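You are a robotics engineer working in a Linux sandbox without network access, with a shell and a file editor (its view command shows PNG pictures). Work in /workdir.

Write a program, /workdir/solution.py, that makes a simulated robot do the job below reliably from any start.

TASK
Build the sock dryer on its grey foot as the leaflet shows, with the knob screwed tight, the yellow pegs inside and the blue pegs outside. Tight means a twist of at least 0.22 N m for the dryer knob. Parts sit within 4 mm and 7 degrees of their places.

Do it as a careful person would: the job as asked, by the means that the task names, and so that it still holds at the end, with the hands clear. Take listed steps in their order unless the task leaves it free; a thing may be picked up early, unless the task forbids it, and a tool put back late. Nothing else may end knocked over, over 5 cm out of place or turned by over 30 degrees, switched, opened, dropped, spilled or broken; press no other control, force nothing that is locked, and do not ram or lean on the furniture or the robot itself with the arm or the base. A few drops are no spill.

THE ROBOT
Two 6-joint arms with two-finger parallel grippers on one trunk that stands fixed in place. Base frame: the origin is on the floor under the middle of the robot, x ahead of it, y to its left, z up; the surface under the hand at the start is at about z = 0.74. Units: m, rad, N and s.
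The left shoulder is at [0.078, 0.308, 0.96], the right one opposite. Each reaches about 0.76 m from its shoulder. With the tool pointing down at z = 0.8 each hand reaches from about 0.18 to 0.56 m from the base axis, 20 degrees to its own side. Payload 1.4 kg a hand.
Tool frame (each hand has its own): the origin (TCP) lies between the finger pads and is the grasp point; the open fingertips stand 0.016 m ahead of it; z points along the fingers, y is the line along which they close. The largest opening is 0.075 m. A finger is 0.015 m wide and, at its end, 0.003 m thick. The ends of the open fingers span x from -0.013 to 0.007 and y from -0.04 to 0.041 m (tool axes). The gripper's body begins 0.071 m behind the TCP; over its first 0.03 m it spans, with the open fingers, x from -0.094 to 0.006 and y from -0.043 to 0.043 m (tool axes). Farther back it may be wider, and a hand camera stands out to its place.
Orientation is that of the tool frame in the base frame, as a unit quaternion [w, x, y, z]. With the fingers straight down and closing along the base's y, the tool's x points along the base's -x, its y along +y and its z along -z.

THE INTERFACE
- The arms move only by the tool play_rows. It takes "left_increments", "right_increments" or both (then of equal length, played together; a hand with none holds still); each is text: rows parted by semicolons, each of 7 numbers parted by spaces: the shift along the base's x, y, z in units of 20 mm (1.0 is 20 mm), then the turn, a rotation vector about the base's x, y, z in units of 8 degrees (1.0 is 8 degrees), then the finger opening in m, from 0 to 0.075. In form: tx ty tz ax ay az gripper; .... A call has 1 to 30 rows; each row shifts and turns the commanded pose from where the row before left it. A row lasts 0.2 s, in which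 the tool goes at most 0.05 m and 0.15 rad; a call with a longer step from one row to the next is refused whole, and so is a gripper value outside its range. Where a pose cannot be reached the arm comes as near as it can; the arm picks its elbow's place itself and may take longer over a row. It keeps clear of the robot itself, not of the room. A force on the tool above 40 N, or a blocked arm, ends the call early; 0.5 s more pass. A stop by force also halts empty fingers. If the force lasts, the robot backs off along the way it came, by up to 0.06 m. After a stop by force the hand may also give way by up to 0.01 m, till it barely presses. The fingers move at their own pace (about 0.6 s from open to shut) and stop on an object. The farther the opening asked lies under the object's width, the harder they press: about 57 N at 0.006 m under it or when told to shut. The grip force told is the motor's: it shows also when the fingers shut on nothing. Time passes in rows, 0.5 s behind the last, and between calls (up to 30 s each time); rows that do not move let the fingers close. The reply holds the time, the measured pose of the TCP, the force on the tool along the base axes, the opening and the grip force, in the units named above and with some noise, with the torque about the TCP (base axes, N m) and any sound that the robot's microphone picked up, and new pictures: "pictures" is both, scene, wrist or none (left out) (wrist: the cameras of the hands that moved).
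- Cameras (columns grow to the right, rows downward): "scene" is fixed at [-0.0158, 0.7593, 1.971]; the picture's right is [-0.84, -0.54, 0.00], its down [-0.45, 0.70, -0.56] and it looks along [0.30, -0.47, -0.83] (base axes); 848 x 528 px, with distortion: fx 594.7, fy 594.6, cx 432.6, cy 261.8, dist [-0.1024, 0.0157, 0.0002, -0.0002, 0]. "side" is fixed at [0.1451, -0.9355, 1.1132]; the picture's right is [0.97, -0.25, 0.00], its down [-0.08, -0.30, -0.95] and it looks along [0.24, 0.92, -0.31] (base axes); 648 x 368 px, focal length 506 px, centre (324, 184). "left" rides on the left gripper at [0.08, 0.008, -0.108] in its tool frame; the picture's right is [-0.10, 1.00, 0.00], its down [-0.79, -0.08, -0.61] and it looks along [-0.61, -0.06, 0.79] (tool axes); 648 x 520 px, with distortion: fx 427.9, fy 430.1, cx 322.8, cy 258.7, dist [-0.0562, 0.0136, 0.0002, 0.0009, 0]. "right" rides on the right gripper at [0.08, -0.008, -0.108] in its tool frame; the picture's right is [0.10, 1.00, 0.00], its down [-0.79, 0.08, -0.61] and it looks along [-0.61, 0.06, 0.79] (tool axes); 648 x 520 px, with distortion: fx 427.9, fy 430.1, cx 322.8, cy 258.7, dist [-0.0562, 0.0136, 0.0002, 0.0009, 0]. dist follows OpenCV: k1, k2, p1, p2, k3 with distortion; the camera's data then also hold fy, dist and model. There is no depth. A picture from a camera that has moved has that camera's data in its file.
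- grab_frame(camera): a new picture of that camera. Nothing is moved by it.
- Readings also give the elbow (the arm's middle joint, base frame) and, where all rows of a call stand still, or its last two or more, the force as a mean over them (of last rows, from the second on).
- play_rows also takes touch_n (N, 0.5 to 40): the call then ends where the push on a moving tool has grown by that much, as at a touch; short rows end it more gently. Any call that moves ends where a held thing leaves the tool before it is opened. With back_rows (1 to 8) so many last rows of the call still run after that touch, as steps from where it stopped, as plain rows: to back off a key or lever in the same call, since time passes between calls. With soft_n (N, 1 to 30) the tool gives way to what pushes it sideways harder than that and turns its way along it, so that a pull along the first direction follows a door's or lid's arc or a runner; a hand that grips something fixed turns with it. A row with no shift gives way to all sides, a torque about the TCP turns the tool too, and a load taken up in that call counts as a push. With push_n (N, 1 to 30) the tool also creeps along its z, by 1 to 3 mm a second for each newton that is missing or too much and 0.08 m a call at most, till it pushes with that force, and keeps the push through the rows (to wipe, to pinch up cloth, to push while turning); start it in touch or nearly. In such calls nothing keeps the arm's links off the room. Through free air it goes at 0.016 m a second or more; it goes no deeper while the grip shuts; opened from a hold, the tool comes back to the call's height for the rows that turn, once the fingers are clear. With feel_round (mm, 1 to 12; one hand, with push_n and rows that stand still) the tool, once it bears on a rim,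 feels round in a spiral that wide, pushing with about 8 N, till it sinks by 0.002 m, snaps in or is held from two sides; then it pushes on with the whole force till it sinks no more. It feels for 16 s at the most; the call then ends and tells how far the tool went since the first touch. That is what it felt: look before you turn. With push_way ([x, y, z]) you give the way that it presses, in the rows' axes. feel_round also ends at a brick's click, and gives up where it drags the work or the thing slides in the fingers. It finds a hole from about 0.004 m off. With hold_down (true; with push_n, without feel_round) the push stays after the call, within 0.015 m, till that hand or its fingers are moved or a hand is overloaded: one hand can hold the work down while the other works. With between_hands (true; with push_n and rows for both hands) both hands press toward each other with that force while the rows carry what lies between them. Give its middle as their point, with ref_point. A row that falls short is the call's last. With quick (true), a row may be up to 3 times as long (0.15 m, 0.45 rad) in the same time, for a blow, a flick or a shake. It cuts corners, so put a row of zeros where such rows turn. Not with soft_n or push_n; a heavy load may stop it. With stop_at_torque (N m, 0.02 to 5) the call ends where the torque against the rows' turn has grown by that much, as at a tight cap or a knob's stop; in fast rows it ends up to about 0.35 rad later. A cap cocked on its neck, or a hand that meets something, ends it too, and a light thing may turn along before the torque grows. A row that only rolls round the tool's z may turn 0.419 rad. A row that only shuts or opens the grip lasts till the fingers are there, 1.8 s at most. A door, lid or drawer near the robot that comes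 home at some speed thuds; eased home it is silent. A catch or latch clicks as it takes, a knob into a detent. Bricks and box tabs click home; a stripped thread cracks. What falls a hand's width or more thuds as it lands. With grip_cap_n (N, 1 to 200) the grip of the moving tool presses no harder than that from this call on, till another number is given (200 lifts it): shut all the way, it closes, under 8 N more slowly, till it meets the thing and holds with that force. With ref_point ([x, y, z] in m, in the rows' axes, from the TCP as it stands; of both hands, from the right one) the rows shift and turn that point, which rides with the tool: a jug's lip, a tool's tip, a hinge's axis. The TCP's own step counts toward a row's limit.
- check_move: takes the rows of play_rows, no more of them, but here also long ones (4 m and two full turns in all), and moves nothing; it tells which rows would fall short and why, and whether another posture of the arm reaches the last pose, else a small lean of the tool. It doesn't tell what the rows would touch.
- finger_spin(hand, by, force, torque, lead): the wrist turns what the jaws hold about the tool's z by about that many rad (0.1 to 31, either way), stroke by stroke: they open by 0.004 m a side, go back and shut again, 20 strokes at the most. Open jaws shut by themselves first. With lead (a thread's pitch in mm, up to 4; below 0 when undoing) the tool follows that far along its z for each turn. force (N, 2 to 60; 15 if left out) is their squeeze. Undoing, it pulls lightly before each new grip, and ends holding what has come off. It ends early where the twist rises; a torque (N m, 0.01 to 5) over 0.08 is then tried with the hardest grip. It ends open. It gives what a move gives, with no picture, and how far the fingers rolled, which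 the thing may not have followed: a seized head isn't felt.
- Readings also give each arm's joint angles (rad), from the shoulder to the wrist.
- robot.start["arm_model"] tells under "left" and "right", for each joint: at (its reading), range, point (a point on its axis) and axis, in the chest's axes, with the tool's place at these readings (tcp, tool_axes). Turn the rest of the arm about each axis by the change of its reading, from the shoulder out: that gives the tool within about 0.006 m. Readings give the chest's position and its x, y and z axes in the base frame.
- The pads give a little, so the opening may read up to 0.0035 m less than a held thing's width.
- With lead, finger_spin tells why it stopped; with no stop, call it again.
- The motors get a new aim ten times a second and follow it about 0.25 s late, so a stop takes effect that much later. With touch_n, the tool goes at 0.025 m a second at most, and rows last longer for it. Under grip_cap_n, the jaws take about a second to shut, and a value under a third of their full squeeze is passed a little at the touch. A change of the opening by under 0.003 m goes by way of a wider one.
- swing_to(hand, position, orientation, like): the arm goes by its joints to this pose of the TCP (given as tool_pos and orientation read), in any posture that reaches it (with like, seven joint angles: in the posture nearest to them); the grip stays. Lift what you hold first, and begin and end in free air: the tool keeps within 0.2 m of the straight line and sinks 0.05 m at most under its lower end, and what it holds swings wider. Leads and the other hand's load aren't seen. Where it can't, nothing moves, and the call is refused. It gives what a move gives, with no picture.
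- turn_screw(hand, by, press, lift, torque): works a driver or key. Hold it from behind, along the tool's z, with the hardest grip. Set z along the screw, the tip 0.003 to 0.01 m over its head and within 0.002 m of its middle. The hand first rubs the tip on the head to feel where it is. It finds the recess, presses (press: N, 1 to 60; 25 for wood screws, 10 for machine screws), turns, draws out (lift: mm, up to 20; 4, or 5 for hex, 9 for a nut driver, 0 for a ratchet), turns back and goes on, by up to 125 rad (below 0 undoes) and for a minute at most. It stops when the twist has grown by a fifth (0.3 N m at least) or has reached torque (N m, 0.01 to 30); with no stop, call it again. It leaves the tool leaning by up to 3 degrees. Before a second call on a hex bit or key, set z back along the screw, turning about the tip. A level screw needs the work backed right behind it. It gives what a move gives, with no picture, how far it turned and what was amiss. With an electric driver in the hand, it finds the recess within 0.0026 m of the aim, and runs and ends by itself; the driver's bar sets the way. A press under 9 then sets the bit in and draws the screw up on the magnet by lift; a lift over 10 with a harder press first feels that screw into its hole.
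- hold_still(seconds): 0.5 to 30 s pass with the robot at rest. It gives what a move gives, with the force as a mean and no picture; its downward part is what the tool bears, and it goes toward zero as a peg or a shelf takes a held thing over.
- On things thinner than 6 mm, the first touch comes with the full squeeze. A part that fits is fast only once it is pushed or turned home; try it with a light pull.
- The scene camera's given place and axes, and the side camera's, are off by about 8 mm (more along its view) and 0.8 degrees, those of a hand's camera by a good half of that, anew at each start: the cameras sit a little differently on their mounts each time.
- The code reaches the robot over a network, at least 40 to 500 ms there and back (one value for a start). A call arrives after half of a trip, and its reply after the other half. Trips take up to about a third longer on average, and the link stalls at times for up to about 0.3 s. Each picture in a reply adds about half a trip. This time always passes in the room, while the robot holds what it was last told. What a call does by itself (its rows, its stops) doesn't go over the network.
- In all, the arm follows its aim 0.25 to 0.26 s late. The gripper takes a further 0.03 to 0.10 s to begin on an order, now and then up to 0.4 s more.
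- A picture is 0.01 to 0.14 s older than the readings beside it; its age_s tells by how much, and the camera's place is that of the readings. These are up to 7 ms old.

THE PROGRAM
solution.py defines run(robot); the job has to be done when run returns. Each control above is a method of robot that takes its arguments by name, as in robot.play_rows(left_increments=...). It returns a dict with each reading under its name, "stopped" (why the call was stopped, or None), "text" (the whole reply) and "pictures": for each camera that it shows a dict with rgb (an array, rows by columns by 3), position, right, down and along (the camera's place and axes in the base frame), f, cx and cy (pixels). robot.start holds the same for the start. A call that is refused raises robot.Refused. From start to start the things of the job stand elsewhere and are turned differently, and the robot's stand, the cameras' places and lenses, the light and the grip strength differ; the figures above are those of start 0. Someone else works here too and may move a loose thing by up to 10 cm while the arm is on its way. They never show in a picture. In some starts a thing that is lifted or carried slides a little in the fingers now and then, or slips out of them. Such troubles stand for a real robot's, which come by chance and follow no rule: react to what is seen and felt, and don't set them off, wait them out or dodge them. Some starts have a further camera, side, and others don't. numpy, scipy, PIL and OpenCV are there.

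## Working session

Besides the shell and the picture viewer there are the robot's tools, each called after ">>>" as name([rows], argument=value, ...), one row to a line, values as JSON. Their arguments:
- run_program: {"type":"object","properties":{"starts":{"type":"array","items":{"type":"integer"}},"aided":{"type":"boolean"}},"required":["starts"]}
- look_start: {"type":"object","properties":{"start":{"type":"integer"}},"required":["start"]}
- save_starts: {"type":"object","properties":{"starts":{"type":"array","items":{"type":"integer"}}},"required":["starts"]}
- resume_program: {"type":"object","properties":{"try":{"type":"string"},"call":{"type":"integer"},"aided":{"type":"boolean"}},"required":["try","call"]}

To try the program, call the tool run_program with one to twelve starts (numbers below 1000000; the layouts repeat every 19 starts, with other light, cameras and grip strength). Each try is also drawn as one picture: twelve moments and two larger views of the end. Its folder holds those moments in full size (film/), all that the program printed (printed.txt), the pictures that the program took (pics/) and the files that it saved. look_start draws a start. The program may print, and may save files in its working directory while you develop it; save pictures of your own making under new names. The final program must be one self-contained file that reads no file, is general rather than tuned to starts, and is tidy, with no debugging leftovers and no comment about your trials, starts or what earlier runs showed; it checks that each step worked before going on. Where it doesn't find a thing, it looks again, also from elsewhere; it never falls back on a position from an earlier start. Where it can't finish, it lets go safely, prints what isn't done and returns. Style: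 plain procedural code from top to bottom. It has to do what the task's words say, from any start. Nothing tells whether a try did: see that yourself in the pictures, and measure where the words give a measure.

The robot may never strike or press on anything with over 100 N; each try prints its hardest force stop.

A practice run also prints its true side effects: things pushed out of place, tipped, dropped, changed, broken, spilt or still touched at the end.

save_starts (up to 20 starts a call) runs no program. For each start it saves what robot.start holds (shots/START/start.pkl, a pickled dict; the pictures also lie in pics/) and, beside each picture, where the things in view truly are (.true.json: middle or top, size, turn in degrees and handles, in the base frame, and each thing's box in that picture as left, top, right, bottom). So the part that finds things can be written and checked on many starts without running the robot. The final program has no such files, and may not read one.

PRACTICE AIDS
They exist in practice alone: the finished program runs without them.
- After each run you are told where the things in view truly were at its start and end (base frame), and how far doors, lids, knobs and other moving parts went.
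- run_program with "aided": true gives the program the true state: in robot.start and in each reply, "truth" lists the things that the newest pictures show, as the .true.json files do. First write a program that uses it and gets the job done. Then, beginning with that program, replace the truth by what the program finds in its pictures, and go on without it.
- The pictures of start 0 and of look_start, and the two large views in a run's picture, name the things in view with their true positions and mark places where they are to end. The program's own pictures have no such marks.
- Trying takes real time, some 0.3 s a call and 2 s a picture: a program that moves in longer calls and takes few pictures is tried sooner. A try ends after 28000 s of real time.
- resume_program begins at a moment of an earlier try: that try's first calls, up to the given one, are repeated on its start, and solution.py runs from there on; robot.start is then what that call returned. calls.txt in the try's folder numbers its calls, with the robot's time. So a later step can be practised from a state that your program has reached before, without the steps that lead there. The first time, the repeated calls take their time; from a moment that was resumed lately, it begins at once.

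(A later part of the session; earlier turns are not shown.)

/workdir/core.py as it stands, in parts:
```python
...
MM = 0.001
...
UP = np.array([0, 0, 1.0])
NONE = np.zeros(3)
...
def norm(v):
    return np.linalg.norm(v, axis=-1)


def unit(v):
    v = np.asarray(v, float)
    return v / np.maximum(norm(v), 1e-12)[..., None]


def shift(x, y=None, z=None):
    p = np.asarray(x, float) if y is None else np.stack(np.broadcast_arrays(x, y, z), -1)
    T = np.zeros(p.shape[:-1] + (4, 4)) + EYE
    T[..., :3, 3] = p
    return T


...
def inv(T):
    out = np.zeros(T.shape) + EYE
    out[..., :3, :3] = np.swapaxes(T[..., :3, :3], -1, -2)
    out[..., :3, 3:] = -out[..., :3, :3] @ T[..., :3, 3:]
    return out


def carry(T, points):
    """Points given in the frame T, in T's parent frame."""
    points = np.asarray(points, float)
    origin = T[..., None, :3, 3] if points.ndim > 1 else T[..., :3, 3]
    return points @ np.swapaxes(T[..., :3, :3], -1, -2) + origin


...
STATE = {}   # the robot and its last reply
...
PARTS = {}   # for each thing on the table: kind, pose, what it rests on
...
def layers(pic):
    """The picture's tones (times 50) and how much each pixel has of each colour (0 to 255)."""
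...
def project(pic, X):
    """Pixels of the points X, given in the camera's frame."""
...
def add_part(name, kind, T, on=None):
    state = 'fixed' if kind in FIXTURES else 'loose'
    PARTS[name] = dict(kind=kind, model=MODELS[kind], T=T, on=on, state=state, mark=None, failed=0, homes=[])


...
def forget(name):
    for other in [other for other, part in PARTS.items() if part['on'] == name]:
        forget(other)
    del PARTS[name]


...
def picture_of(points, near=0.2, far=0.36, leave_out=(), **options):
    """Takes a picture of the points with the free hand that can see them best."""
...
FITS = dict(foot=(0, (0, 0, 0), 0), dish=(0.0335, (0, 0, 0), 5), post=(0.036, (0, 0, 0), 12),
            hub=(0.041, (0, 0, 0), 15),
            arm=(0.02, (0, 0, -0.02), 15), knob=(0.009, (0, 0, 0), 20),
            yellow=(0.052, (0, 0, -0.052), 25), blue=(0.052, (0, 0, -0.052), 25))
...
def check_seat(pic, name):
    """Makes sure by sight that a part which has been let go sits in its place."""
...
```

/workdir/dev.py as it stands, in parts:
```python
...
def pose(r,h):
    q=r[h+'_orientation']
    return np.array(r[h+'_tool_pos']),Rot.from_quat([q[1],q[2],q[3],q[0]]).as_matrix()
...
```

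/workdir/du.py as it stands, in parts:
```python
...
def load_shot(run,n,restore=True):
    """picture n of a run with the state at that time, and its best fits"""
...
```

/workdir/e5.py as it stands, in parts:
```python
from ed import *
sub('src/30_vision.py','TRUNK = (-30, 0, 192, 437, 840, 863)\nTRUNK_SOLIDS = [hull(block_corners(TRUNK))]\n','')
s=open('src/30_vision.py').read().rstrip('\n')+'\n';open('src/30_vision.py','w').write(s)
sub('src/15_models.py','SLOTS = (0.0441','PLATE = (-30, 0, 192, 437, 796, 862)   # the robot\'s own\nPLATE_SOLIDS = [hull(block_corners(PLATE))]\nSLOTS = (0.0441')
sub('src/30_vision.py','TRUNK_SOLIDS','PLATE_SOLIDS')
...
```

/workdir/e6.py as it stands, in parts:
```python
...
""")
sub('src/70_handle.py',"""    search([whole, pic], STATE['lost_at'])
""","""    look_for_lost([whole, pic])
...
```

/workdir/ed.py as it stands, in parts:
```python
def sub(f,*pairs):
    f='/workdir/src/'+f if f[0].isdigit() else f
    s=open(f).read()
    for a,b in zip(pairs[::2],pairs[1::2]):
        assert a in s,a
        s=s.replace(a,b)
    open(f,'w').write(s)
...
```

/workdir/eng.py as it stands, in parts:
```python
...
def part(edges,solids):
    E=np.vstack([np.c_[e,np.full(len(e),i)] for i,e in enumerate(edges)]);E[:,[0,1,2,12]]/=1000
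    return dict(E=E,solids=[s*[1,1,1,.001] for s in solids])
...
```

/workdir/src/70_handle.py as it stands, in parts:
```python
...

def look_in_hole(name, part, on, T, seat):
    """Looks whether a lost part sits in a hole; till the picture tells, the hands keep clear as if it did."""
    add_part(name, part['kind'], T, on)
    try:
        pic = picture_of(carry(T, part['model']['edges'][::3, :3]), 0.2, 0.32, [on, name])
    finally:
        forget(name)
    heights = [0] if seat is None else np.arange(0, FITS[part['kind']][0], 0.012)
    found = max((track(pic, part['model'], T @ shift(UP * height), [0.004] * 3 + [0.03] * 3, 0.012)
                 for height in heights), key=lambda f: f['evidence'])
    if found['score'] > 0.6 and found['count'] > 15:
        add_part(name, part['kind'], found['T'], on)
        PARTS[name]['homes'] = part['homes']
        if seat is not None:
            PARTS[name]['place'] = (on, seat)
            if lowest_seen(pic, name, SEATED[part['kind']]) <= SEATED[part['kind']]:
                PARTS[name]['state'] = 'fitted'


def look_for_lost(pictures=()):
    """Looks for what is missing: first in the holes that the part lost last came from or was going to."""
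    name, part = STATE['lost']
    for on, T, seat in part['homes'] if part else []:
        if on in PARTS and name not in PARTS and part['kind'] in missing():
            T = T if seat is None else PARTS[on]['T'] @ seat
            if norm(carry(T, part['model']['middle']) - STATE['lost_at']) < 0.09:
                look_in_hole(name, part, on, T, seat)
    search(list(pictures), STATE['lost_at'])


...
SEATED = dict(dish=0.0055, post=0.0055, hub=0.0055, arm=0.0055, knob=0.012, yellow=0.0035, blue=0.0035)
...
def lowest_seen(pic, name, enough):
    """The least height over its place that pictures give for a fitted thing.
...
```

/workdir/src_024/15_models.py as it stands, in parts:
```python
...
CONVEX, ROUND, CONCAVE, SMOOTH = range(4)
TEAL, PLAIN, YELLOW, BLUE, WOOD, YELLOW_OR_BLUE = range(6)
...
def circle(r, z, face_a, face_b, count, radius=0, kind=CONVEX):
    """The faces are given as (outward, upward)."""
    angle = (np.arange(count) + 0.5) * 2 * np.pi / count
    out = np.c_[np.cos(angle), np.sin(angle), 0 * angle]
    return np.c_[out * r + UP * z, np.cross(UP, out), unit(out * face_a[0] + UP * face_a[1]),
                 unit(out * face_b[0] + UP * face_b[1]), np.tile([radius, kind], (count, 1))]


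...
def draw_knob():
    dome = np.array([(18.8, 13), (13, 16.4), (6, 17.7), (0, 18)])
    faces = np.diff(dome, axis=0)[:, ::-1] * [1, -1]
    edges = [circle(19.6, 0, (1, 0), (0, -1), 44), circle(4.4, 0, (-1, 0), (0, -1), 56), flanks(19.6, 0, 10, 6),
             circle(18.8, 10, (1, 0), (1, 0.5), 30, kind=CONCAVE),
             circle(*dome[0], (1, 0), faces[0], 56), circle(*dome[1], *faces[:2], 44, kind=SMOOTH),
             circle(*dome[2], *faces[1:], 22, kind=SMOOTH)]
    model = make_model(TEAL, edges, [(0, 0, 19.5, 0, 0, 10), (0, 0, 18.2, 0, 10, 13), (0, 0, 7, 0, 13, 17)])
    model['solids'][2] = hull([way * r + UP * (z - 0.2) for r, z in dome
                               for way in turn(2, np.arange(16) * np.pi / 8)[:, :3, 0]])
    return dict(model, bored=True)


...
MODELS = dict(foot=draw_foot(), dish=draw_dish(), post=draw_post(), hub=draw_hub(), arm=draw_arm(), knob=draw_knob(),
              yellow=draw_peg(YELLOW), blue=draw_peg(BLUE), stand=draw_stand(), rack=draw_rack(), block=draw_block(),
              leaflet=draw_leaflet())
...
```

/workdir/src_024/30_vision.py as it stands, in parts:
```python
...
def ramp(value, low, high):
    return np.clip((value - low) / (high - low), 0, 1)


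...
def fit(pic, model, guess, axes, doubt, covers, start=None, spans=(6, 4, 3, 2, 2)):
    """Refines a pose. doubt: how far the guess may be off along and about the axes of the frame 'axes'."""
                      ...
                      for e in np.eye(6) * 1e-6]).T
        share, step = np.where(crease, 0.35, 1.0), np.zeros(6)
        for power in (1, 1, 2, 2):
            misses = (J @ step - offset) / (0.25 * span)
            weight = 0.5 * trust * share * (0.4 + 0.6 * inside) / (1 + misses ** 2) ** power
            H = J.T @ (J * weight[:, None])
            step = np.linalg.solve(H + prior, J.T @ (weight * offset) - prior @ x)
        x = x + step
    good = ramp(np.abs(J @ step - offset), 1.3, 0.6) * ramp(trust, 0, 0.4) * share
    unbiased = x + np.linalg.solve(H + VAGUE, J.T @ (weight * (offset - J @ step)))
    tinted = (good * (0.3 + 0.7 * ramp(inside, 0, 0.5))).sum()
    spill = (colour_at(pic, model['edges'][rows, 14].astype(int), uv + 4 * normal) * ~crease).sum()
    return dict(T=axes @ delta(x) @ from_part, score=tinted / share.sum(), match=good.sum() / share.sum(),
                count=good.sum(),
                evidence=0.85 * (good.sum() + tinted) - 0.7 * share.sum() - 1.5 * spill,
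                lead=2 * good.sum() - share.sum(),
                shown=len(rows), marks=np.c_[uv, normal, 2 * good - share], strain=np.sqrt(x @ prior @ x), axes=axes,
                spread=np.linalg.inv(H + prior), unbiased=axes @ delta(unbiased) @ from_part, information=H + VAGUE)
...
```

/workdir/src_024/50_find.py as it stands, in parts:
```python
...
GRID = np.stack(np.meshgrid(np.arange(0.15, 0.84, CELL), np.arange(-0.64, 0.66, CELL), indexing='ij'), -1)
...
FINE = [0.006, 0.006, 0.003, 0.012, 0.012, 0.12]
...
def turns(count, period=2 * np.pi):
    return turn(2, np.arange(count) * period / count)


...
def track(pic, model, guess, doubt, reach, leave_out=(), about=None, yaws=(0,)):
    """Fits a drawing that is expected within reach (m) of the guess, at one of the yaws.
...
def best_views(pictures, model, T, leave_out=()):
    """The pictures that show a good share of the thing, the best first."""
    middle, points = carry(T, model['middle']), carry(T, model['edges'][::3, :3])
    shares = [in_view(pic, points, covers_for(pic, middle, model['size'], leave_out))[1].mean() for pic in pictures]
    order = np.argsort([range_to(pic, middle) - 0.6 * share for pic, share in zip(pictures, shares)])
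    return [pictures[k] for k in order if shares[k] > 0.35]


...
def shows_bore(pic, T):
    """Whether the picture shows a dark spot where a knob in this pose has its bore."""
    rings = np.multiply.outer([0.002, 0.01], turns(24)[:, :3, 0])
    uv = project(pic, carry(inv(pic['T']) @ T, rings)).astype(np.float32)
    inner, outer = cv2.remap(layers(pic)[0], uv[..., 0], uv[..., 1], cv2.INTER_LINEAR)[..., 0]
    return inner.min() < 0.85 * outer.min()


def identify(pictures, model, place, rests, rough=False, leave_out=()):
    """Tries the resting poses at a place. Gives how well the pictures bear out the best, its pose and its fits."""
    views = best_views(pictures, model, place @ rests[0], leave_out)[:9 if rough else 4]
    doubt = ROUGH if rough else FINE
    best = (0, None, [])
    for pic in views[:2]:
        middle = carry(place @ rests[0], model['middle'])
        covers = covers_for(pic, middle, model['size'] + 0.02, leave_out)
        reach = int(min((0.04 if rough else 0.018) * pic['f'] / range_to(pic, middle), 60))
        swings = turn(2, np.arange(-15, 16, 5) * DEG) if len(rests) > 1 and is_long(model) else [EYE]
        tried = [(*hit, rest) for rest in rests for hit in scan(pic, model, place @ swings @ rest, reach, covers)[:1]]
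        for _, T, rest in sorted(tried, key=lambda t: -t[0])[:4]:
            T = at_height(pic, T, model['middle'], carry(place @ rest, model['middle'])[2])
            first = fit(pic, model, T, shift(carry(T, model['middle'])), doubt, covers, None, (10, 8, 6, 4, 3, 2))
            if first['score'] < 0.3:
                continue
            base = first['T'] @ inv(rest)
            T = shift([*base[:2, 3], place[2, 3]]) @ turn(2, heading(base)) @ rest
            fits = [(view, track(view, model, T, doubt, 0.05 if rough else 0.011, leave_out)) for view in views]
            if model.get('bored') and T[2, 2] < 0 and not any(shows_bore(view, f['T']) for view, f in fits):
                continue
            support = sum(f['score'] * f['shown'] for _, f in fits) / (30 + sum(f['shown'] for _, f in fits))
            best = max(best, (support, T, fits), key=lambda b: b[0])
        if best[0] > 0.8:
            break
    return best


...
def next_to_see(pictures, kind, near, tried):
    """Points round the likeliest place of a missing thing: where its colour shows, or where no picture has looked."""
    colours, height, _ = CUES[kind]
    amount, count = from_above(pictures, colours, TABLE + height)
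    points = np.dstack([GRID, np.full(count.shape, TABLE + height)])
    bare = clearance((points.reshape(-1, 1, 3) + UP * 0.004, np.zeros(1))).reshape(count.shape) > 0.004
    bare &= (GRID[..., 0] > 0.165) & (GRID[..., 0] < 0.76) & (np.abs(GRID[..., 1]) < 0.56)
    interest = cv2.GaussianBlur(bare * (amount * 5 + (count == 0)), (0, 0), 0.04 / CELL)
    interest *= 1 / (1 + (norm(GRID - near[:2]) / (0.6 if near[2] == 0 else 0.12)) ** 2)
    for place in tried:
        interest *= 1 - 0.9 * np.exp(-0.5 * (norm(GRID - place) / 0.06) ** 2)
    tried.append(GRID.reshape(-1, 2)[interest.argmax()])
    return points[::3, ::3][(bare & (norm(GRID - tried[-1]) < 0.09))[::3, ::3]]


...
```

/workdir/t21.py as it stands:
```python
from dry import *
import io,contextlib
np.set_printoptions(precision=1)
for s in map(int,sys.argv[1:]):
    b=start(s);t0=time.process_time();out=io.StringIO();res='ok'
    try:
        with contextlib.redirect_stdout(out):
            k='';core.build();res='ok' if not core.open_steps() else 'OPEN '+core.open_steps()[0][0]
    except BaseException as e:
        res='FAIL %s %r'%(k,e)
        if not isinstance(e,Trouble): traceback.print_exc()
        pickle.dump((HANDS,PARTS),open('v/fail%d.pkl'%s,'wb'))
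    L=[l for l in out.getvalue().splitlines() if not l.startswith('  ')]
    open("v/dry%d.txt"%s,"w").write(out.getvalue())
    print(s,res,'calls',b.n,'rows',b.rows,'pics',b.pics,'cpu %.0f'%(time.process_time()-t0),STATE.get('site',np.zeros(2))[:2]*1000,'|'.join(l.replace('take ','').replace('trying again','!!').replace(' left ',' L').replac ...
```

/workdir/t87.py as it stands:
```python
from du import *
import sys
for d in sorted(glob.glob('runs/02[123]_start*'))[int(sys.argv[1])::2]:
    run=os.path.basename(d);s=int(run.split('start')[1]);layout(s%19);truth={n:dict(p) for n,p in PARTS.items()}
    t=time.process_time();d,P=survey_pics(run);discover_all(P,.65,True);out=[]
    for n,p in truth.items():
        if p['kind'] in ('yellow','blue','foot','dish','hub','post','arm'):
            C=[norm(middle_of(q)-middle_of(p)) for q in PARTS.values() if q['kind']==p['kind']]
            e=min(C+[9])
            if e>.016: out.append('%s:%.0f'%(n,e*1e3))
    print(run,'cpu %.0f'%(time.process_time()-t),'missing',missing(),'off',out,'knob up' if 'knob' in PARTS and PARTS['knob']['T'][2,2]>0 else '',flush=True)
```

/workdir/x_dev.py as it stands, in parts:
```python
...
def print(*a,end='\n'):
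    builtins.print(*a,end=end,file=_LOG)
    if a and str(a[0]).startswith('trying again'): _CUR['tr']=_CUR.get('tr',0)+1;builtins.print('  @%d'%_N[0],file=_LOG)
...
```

```bash
cd /workdir && python - <<'E'
from ed import sub
sub('src/15_models.py',"""             circle(18.8, 10, (1, 0), (1, 0.5), 30, kind=CONCAVE),
             circle(*dome[0], (1, 0), faces[0], 56),""","""             circle(19.5, 10, (1, 0), (1, 0.27), 44),
             circle(*dome[0], (1, 0.27), faces[0], 56),""","return dict(model, bored=True)","return dict(model, bored=True, fluting=0.25 * MM)")
sub('src/30_vision.py',"""    good = ramp(np.abs(J @ step - offset), 1.3, 0.6) * ramp(trust, 0, 0.4) * share
""","""    leeway = model.get('fluting', 0) * pic['f'] / norm(carry(to_camera @ from_part, model['middle']))
    good = ramp(np.abs(J @ step - offset) - leeway, 1.3, 0.6) * ramp(trust, 0, 0.4) * share
""")
sub('src/50_find.py',"""    interest = cv2.GaussianBlur(bare""","""    if TEAL in colours and 'dish' in PARTS:
        amount *= np.where(norm(GRID - PARTS['dish']['T'][:2, 3]) < 0.125, 0.05, 1)
    interest = cv2.GaussianBlur(bare""")
E
python build.py x_dev.py; cat > t94.py <<'E'
from du import *
V=[dict(MODELS['knob'],fluting=x*MM) for x in(0,.15,.25,.35,.5)]
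res=[]
for d in sorted(glob.glob('runs/024*')):
    r=os.path.basename(d)
    for f in sorted(glob.glob(d+'/f0*.pkl')):
        D=pickle.load(open(f,'rb'));k=D['fits'].get('kno');n=int(os.path.basename(f)[1:5])
        if not k or n<16 or k['T'][2,2]<0.5: continue
        A=D['snap'][1];st=A.get('knob',{}).get('state','none')
        if 'knob' not in A and k['match']<.6 and not (r.endswith('105') and n in(22,34)): st='false'
        p,_=load_shot(r,n)
        el=-unit(k['T'][:3,3]-p['T'][:3,3])@k['T'][:3,2]
        res.append((st,np.degrees(np.arcsin(el)),[fit(p,m,k['guess'],k['axes'],k['doubt'],k['cov'],k['T'],(4,3,2,2))['score'] for m in V]))
        if 'hub' in A and A['hub']['state']=='loose' and best_views([p],MODELS['hub'],A['hub']['T'],['hub']):
            res.append(('on hub',40,[track(p,m,A['hub']['T']@shift(UP*.005),FINE,0.018,['hub'])['score'] for m in V]))
for st in('loose','none','held','fitted','false','on hub'):
    for lo,hi in((-90,35),(35,70),(70,91)):
        S=[r for r in res if r[0]==st and lo<=r[1]<hi]
        if S: print(st,lo,len(S),'score',np.mean([r[2] for r in S],0),'min',np.min([r[2] for r in S],0),'max',np.max([r[2] for r in S],0))
E
python t94.py
```

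```text
2936 lines
loose -90 10 score [0.81 0.86 0.88 0.9  0.92] min [0.36 0.44 0.48 0.52 0.58] max [0.93 0.96 0.97 0.98 0.98]
loose 35 27 score [0.81 0.88 0.92 0.94 0.96] min [0.53 0.66 0.73 0.81 0.89] max [0.94 0.96 0.98 1.   1.  ]
loose 70 11 score [0.7  0.78 0.81 0.84 0.88] min [0.51 0.59 0.62 0.65 0.68] max [0.86 0.94 0.96 0.98 0.99]
none 35 6 score [0.83 0.87 0.89 0.9  0.92] min [0.61 0.64 0.67 0.69 0.72] max [0.94 0.98 0.99 0.99 1.  ]
none 70 2 score [0.75 0.83 0.86 0.88 0.91] min [0.7  0.79 0.82 0.85 0.88] max [0.81 0.87 0.89 0.91 0.93]
held -90 50 score [0.65 0.73 0.77 0.79 0.81] min [0.46 0.54 0.58 0.6  0.63] max [0.89 0.94 0.98 0.99 0.99]
held 35 18 score [0.7  0.78 0.81 0.84 0.85] min [0.52 0.63 0.67 0.7  0.73] max [0.86 0.92 0.94 0.96 0.98]
held 70 2 score [0.81 0.9  0.93 0.97 0.99] min [0.81 0.89 0.93 0.97 0.98] max [0.81 0.9  0.94 0.97 1.  ]
fitted -90 4 score [0.56 0.65 0.7  0.75 0.81] min [0.45 0.56 0.6  0.63 0.69] max [0.63 0.72 0.78 0.84 0.93]
fitted 35 19 score [0.63 0.73 0.79 0.84 0.89] min [0.44 0.57 0.64 0.69 0.73] max [0.78 0.9  0.93 0.96 0.99]
false 35 13 score [0.26 0.29 0.31 0.33 0.35] min [0.05 0.05 0.05 0.05 0.06] max [0.5  0.56 0.59 0.63 0.66]
false 70 15 score [0.39 0.44 0.47 0.49 0.53] min [0.15 0.18 0.19 0.2  0.21] max [0.74 0.83 0.88 0.92 0.96]
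on hub 35 9 score [0.36 0.4  0.42 0.44 0.48] min [0.2  0.22 0.25 0.29 0.35] max [0.49 0.53 0.55 0.57 0.61]
```

```bash
cd /workdir && python - <<'E'
from ed import sub
sub('src/50_find.py','''    """Whether the picture shows a dark spot where a knob in this pose has its bore."""
    rings = np.multiply.outer([0.002, 0.01], turns(24)[:, :3, 0])
''','''    """Whether the picture shows a dark spot in the upper side of a knob in this pose."""
    rings = np.multiply.outer([0.002, 0.01], turns(24)[:, :3, 0]) + UP * 0.018 * (T[2, 2] > 0)
''',"""            if model.get('bored') and T[2, 2] < 0 and not any(shows_bore(view, f['T']) for view, f in fits):
                continue
""","""            if model.get('bored'):
                bore = np.mean([shows_bore(view, f['T']) for view, f in fits])
                if bore > 0.5 if T[2, 2] > 0 else bore == 0:
                    continue
""")
E
python build.py x_dev.py; cat > t95.py <<'E'
from du import *
out=[]
for d in sorted(glob.glob('runs/02[124]*')):
    r=os.path.basename(d)
    for f in sorted(glob.glob(d+'/f0*.pkl')):
        D=pickle.load(open(f,'rb'));k=D['fits'].get('kno');n=int(os.path.basename(f)[1:5])
        if not k or n<16 or k['T'][2,2]<0.5 or k['match']<.55: continue
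        A=D['snap'][1];st=A.get('knob',{}).get('state','none')
        if st not in('loose','none'): continue
        p,_=load_shot(r,n)
        rings = np.multiply.outer([0.002, 0.01], turns(24)[:, :3, 0]) + UP * 0.018
        uv = project(p, carry(inv(p['T']) @ k['T'], rings)).astype(np.float32)
        inner, outer = cv2.remap(layers(p)[0], uv[..., 0], uv[..., 1], cv2.INTER_LINEAR)[..., 0]
        out.append((round(float(inner.min()/outer.min()),2),r,n))
print(len(out),sorted(out)[:8])
E
python t95.py; python t87.py 0 2>&1 | tail -12 | cut -c1-200
```

```text
2938 lines
116 [(1.03, '021_start59', 95), (nan, '021_start58', 89), (0.98, '021_start66', 366), (0.99, '021_start69', 376), (0.99, '022_start74', 750), (1.0, '021_start67', 306), (1.01, '021_start58', 147), (1.01, '022_start71', 93)]
022_start70 cpu 21 missing ['rack'] off [] knob up
022_start72 cpu 24 missing [] off [] knob up
022_start74 cpu 30 missing ['arm'] off ['arm1:200'] knob up
022_start76 cpu 37 missing [] off [] knob up
022_start78 cpu 32 missing [] off [] knob up
022_start80 cpu 39 missing [] off [] knob up
023_start82 cpu 38 missing [] off [] knob up
023_start84 cpu 30 missing [] off [] knob up
023_start86 cpu 22 missing [] off [] knob up
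023_start88 cpu 27 missing ['arm'] off ['arm0:229'] knob up
023_start90 cpu 21 missing [] off [] knob up
023_start92 cpu 20 missing ['leaflet'] off [] knob up/workdir/t95.py:14: RuntimeWarning: invalid value encountered in scalar divide
  out.append((round(float(inner.min()/outer.min()),2),r,n))
/workdir/t95.py:14: RuntimeWarning: divide by zero encountered in scalar divide
  out.append((round(float(inner.min()/outer.min()),2),r,n))
```

```bash
cd /workdir && cat > t96.py <<'E'
from du import *
import core
P={n:load_shot('024_start103',n)[0] for n in(166,164,162)}
p,_=load_shot('024_start103',162)
STATE['lost']=(None,None)
seq=[P[164],P[162],P[166],P[164],P[162],P[166]]
def fake(*a,**k):
    print('  picture; post known:', 'post' in PARTS);return seq.pop(0)
core.picture_of=fake
real=core.seen_height;calls=[0]
def sh(pic,name):
    calls[0]+=1
    return np.inf if calls[0]<=1 else real(pic,name)
ls=core.lowest_seen;first=[1]
core.lowest_seen=lambda *a: np.inf if first and first.pop() else ls(*a)
try: check_seat(p,'post')
except Trouble as t: print('trouble',t)
print({k:(v['state'],v['on']) for k,v in PARTS.items() if k in('post','dish','foot')},PARTS['post']['T'][:3,3],PARTS['foot']['T'][:3,3])
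E
python t96.py; python t21.py 3 2>&1 | tail -5 | cut -c1-200; python final.py check
```

```text
  picture; post known: True
  again foot 74 [12.   7.2  0.   0.   0.   5.4]
  picture; post known: True
  picture; post known: False
  picture; post known: False
  picture; post known: False
  picture; post known: False
  picture; post known: False
3 ok calls 302 rows 2148 pics 111 cpu 26 [290.   0.] dish L0.3||post L0.2||hub L1.1||arm1 L0.4||arm0 R2.1||arm2 L1.4||arm3 R2.4||knob L0.9||yellow1 R1.0||yellow0 R1.1||yellow6 R1.2||yellow7 R1.3||blue
2914 lines; {120: 0, 130: 0, 140: 0, 150: 0}Traceback (most recent call last):
  File "/workdir/t96.py", line 16, in <module>
    try: check_seat(p,'post')
         ~~~~~~~~~~^^^^^^^^^^
  File "/workdir/core.py", line 2801, in check_seat
    look_for_lost()
    ~~~~~~~~~~~~~^^
  File "/workdir/core.py", line 1964, in look_for_lost
    search(list(pictures), STATE['lost_at'])
    ~~~~~~^^^^^^^^^^^^^^^^^^^^^^^^^^^^^^^^^^
  File "/workdir/core.py", line 1527, in search
    pictures.append(picture_of(next_to_see(pictures, missing()[0], near, tried), 0.24, 0.4))
                    ~~~~~~~~~~^^^^^^^^^^^^^^^^^^^^^^^^^^^^^^^^^^^^^^^^^^^^^^^^^^^^^^^^^^^^^
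  File "/workdir/t96.py", line 8, in fake
    print('  picture; post known:', 'post' in PARTS);return seq.pop(0)
                                                            ~~~~~~~^^^
IndexError: pop from empty list
```

```bash
cd /workdir && python - <<'E'
from ed import sub
s=open('src/70_handle.py').read()
a=s.index("def look_in_hole(");b=s.index("def look_for_lost(")
s=s[:a]+'''def look_in_hole(name, part, on, T, seat):
    """Looks whether a lost part sits in a hole; till the pictures tell, the hands keep clear as if it did."""
    heights = [0] if seat is None else np.arange(0, FITS[part['kind']][0], 0.012)
    last = NONE
    for _ in range(2):
        add_part(name, part['kind'], T, on)
        try:
            pic = picture_of(carry(T, part['model']['edges'][::3, :3]), 0.2, 0.32, [on, name],
                             liking=lambda sight: -0.3 * sight[:, 2] - np.abs(sight @ last))
        finally:
            forget(name)
        last = unit((T[:3, 3] - pic['T'][:3, 3]) * [1, 1, 0])
        found = max((track(pic, part['model'], T @ shift(UP * height), [0.004] * 3 + [0.03] * 3, 0.012)
                     for height in heights), key=lambda f: f['evidence'])
        if found['score'] > 0.6 and found['count'] > 15:
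            add_part(name, part['kind'], found['T'], on)
            PARTS[name]['homes'] = part['homes']
            if seat is not None:
                PARTS[name]['place'] = (on, seat)
                if lowest_seen(pic, name, SEATED[part['kind']]) <= SEATED[part['kind']]:
                    PARTS[name]['state'] = 'fitted'
            return


'''+s[b:]
open('src/70_handle.py','w').write(s)
E
python build.py x_dev.py; sed -i 's/^seq=.*/seq=[P[164],P[162],P[164],P[166],P[162],P[166]]/' t96.py; python t96.py
```

```text
2943 lines
  picture; post known: True
  again foot 74 [12.   7.2  0.   0.   0.   5.4]
  picture; post known: True
  picture; post known: True
    check post 88 77 [-0.1  0.2  2.7]
trouble the post was not seen in its place
{'foot': ('loose', None), 'dish': ('fitted', 'foot'), 'post': ('fitted', 'foot')} [0.29 0.03 0.77] [0.3  0.03 0.74]
```

```bash
cd /workdir && python - <<'E'
from ed import sub
sub('src/70_handle.py',"""                    PARTS[name]['state'] = 'fitted'
            return
""","""                    PARTS[name].update(state='fitted', T=T)
            return
""")
E
python build.py x_dev.py; python t96.py | tail -1; python final.py check; cp -r src src_025
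```

```text
2943 lines
{'foot': ('loose', None), 'dish': ('fitted', 'foot'), 'post': ('fitted', 'foot')} [0.3  0.03 0.76] [0.3  0.03 0.74]
2919 lines; {120: 0, 130: 0, 140: 0, 150: 0}
```

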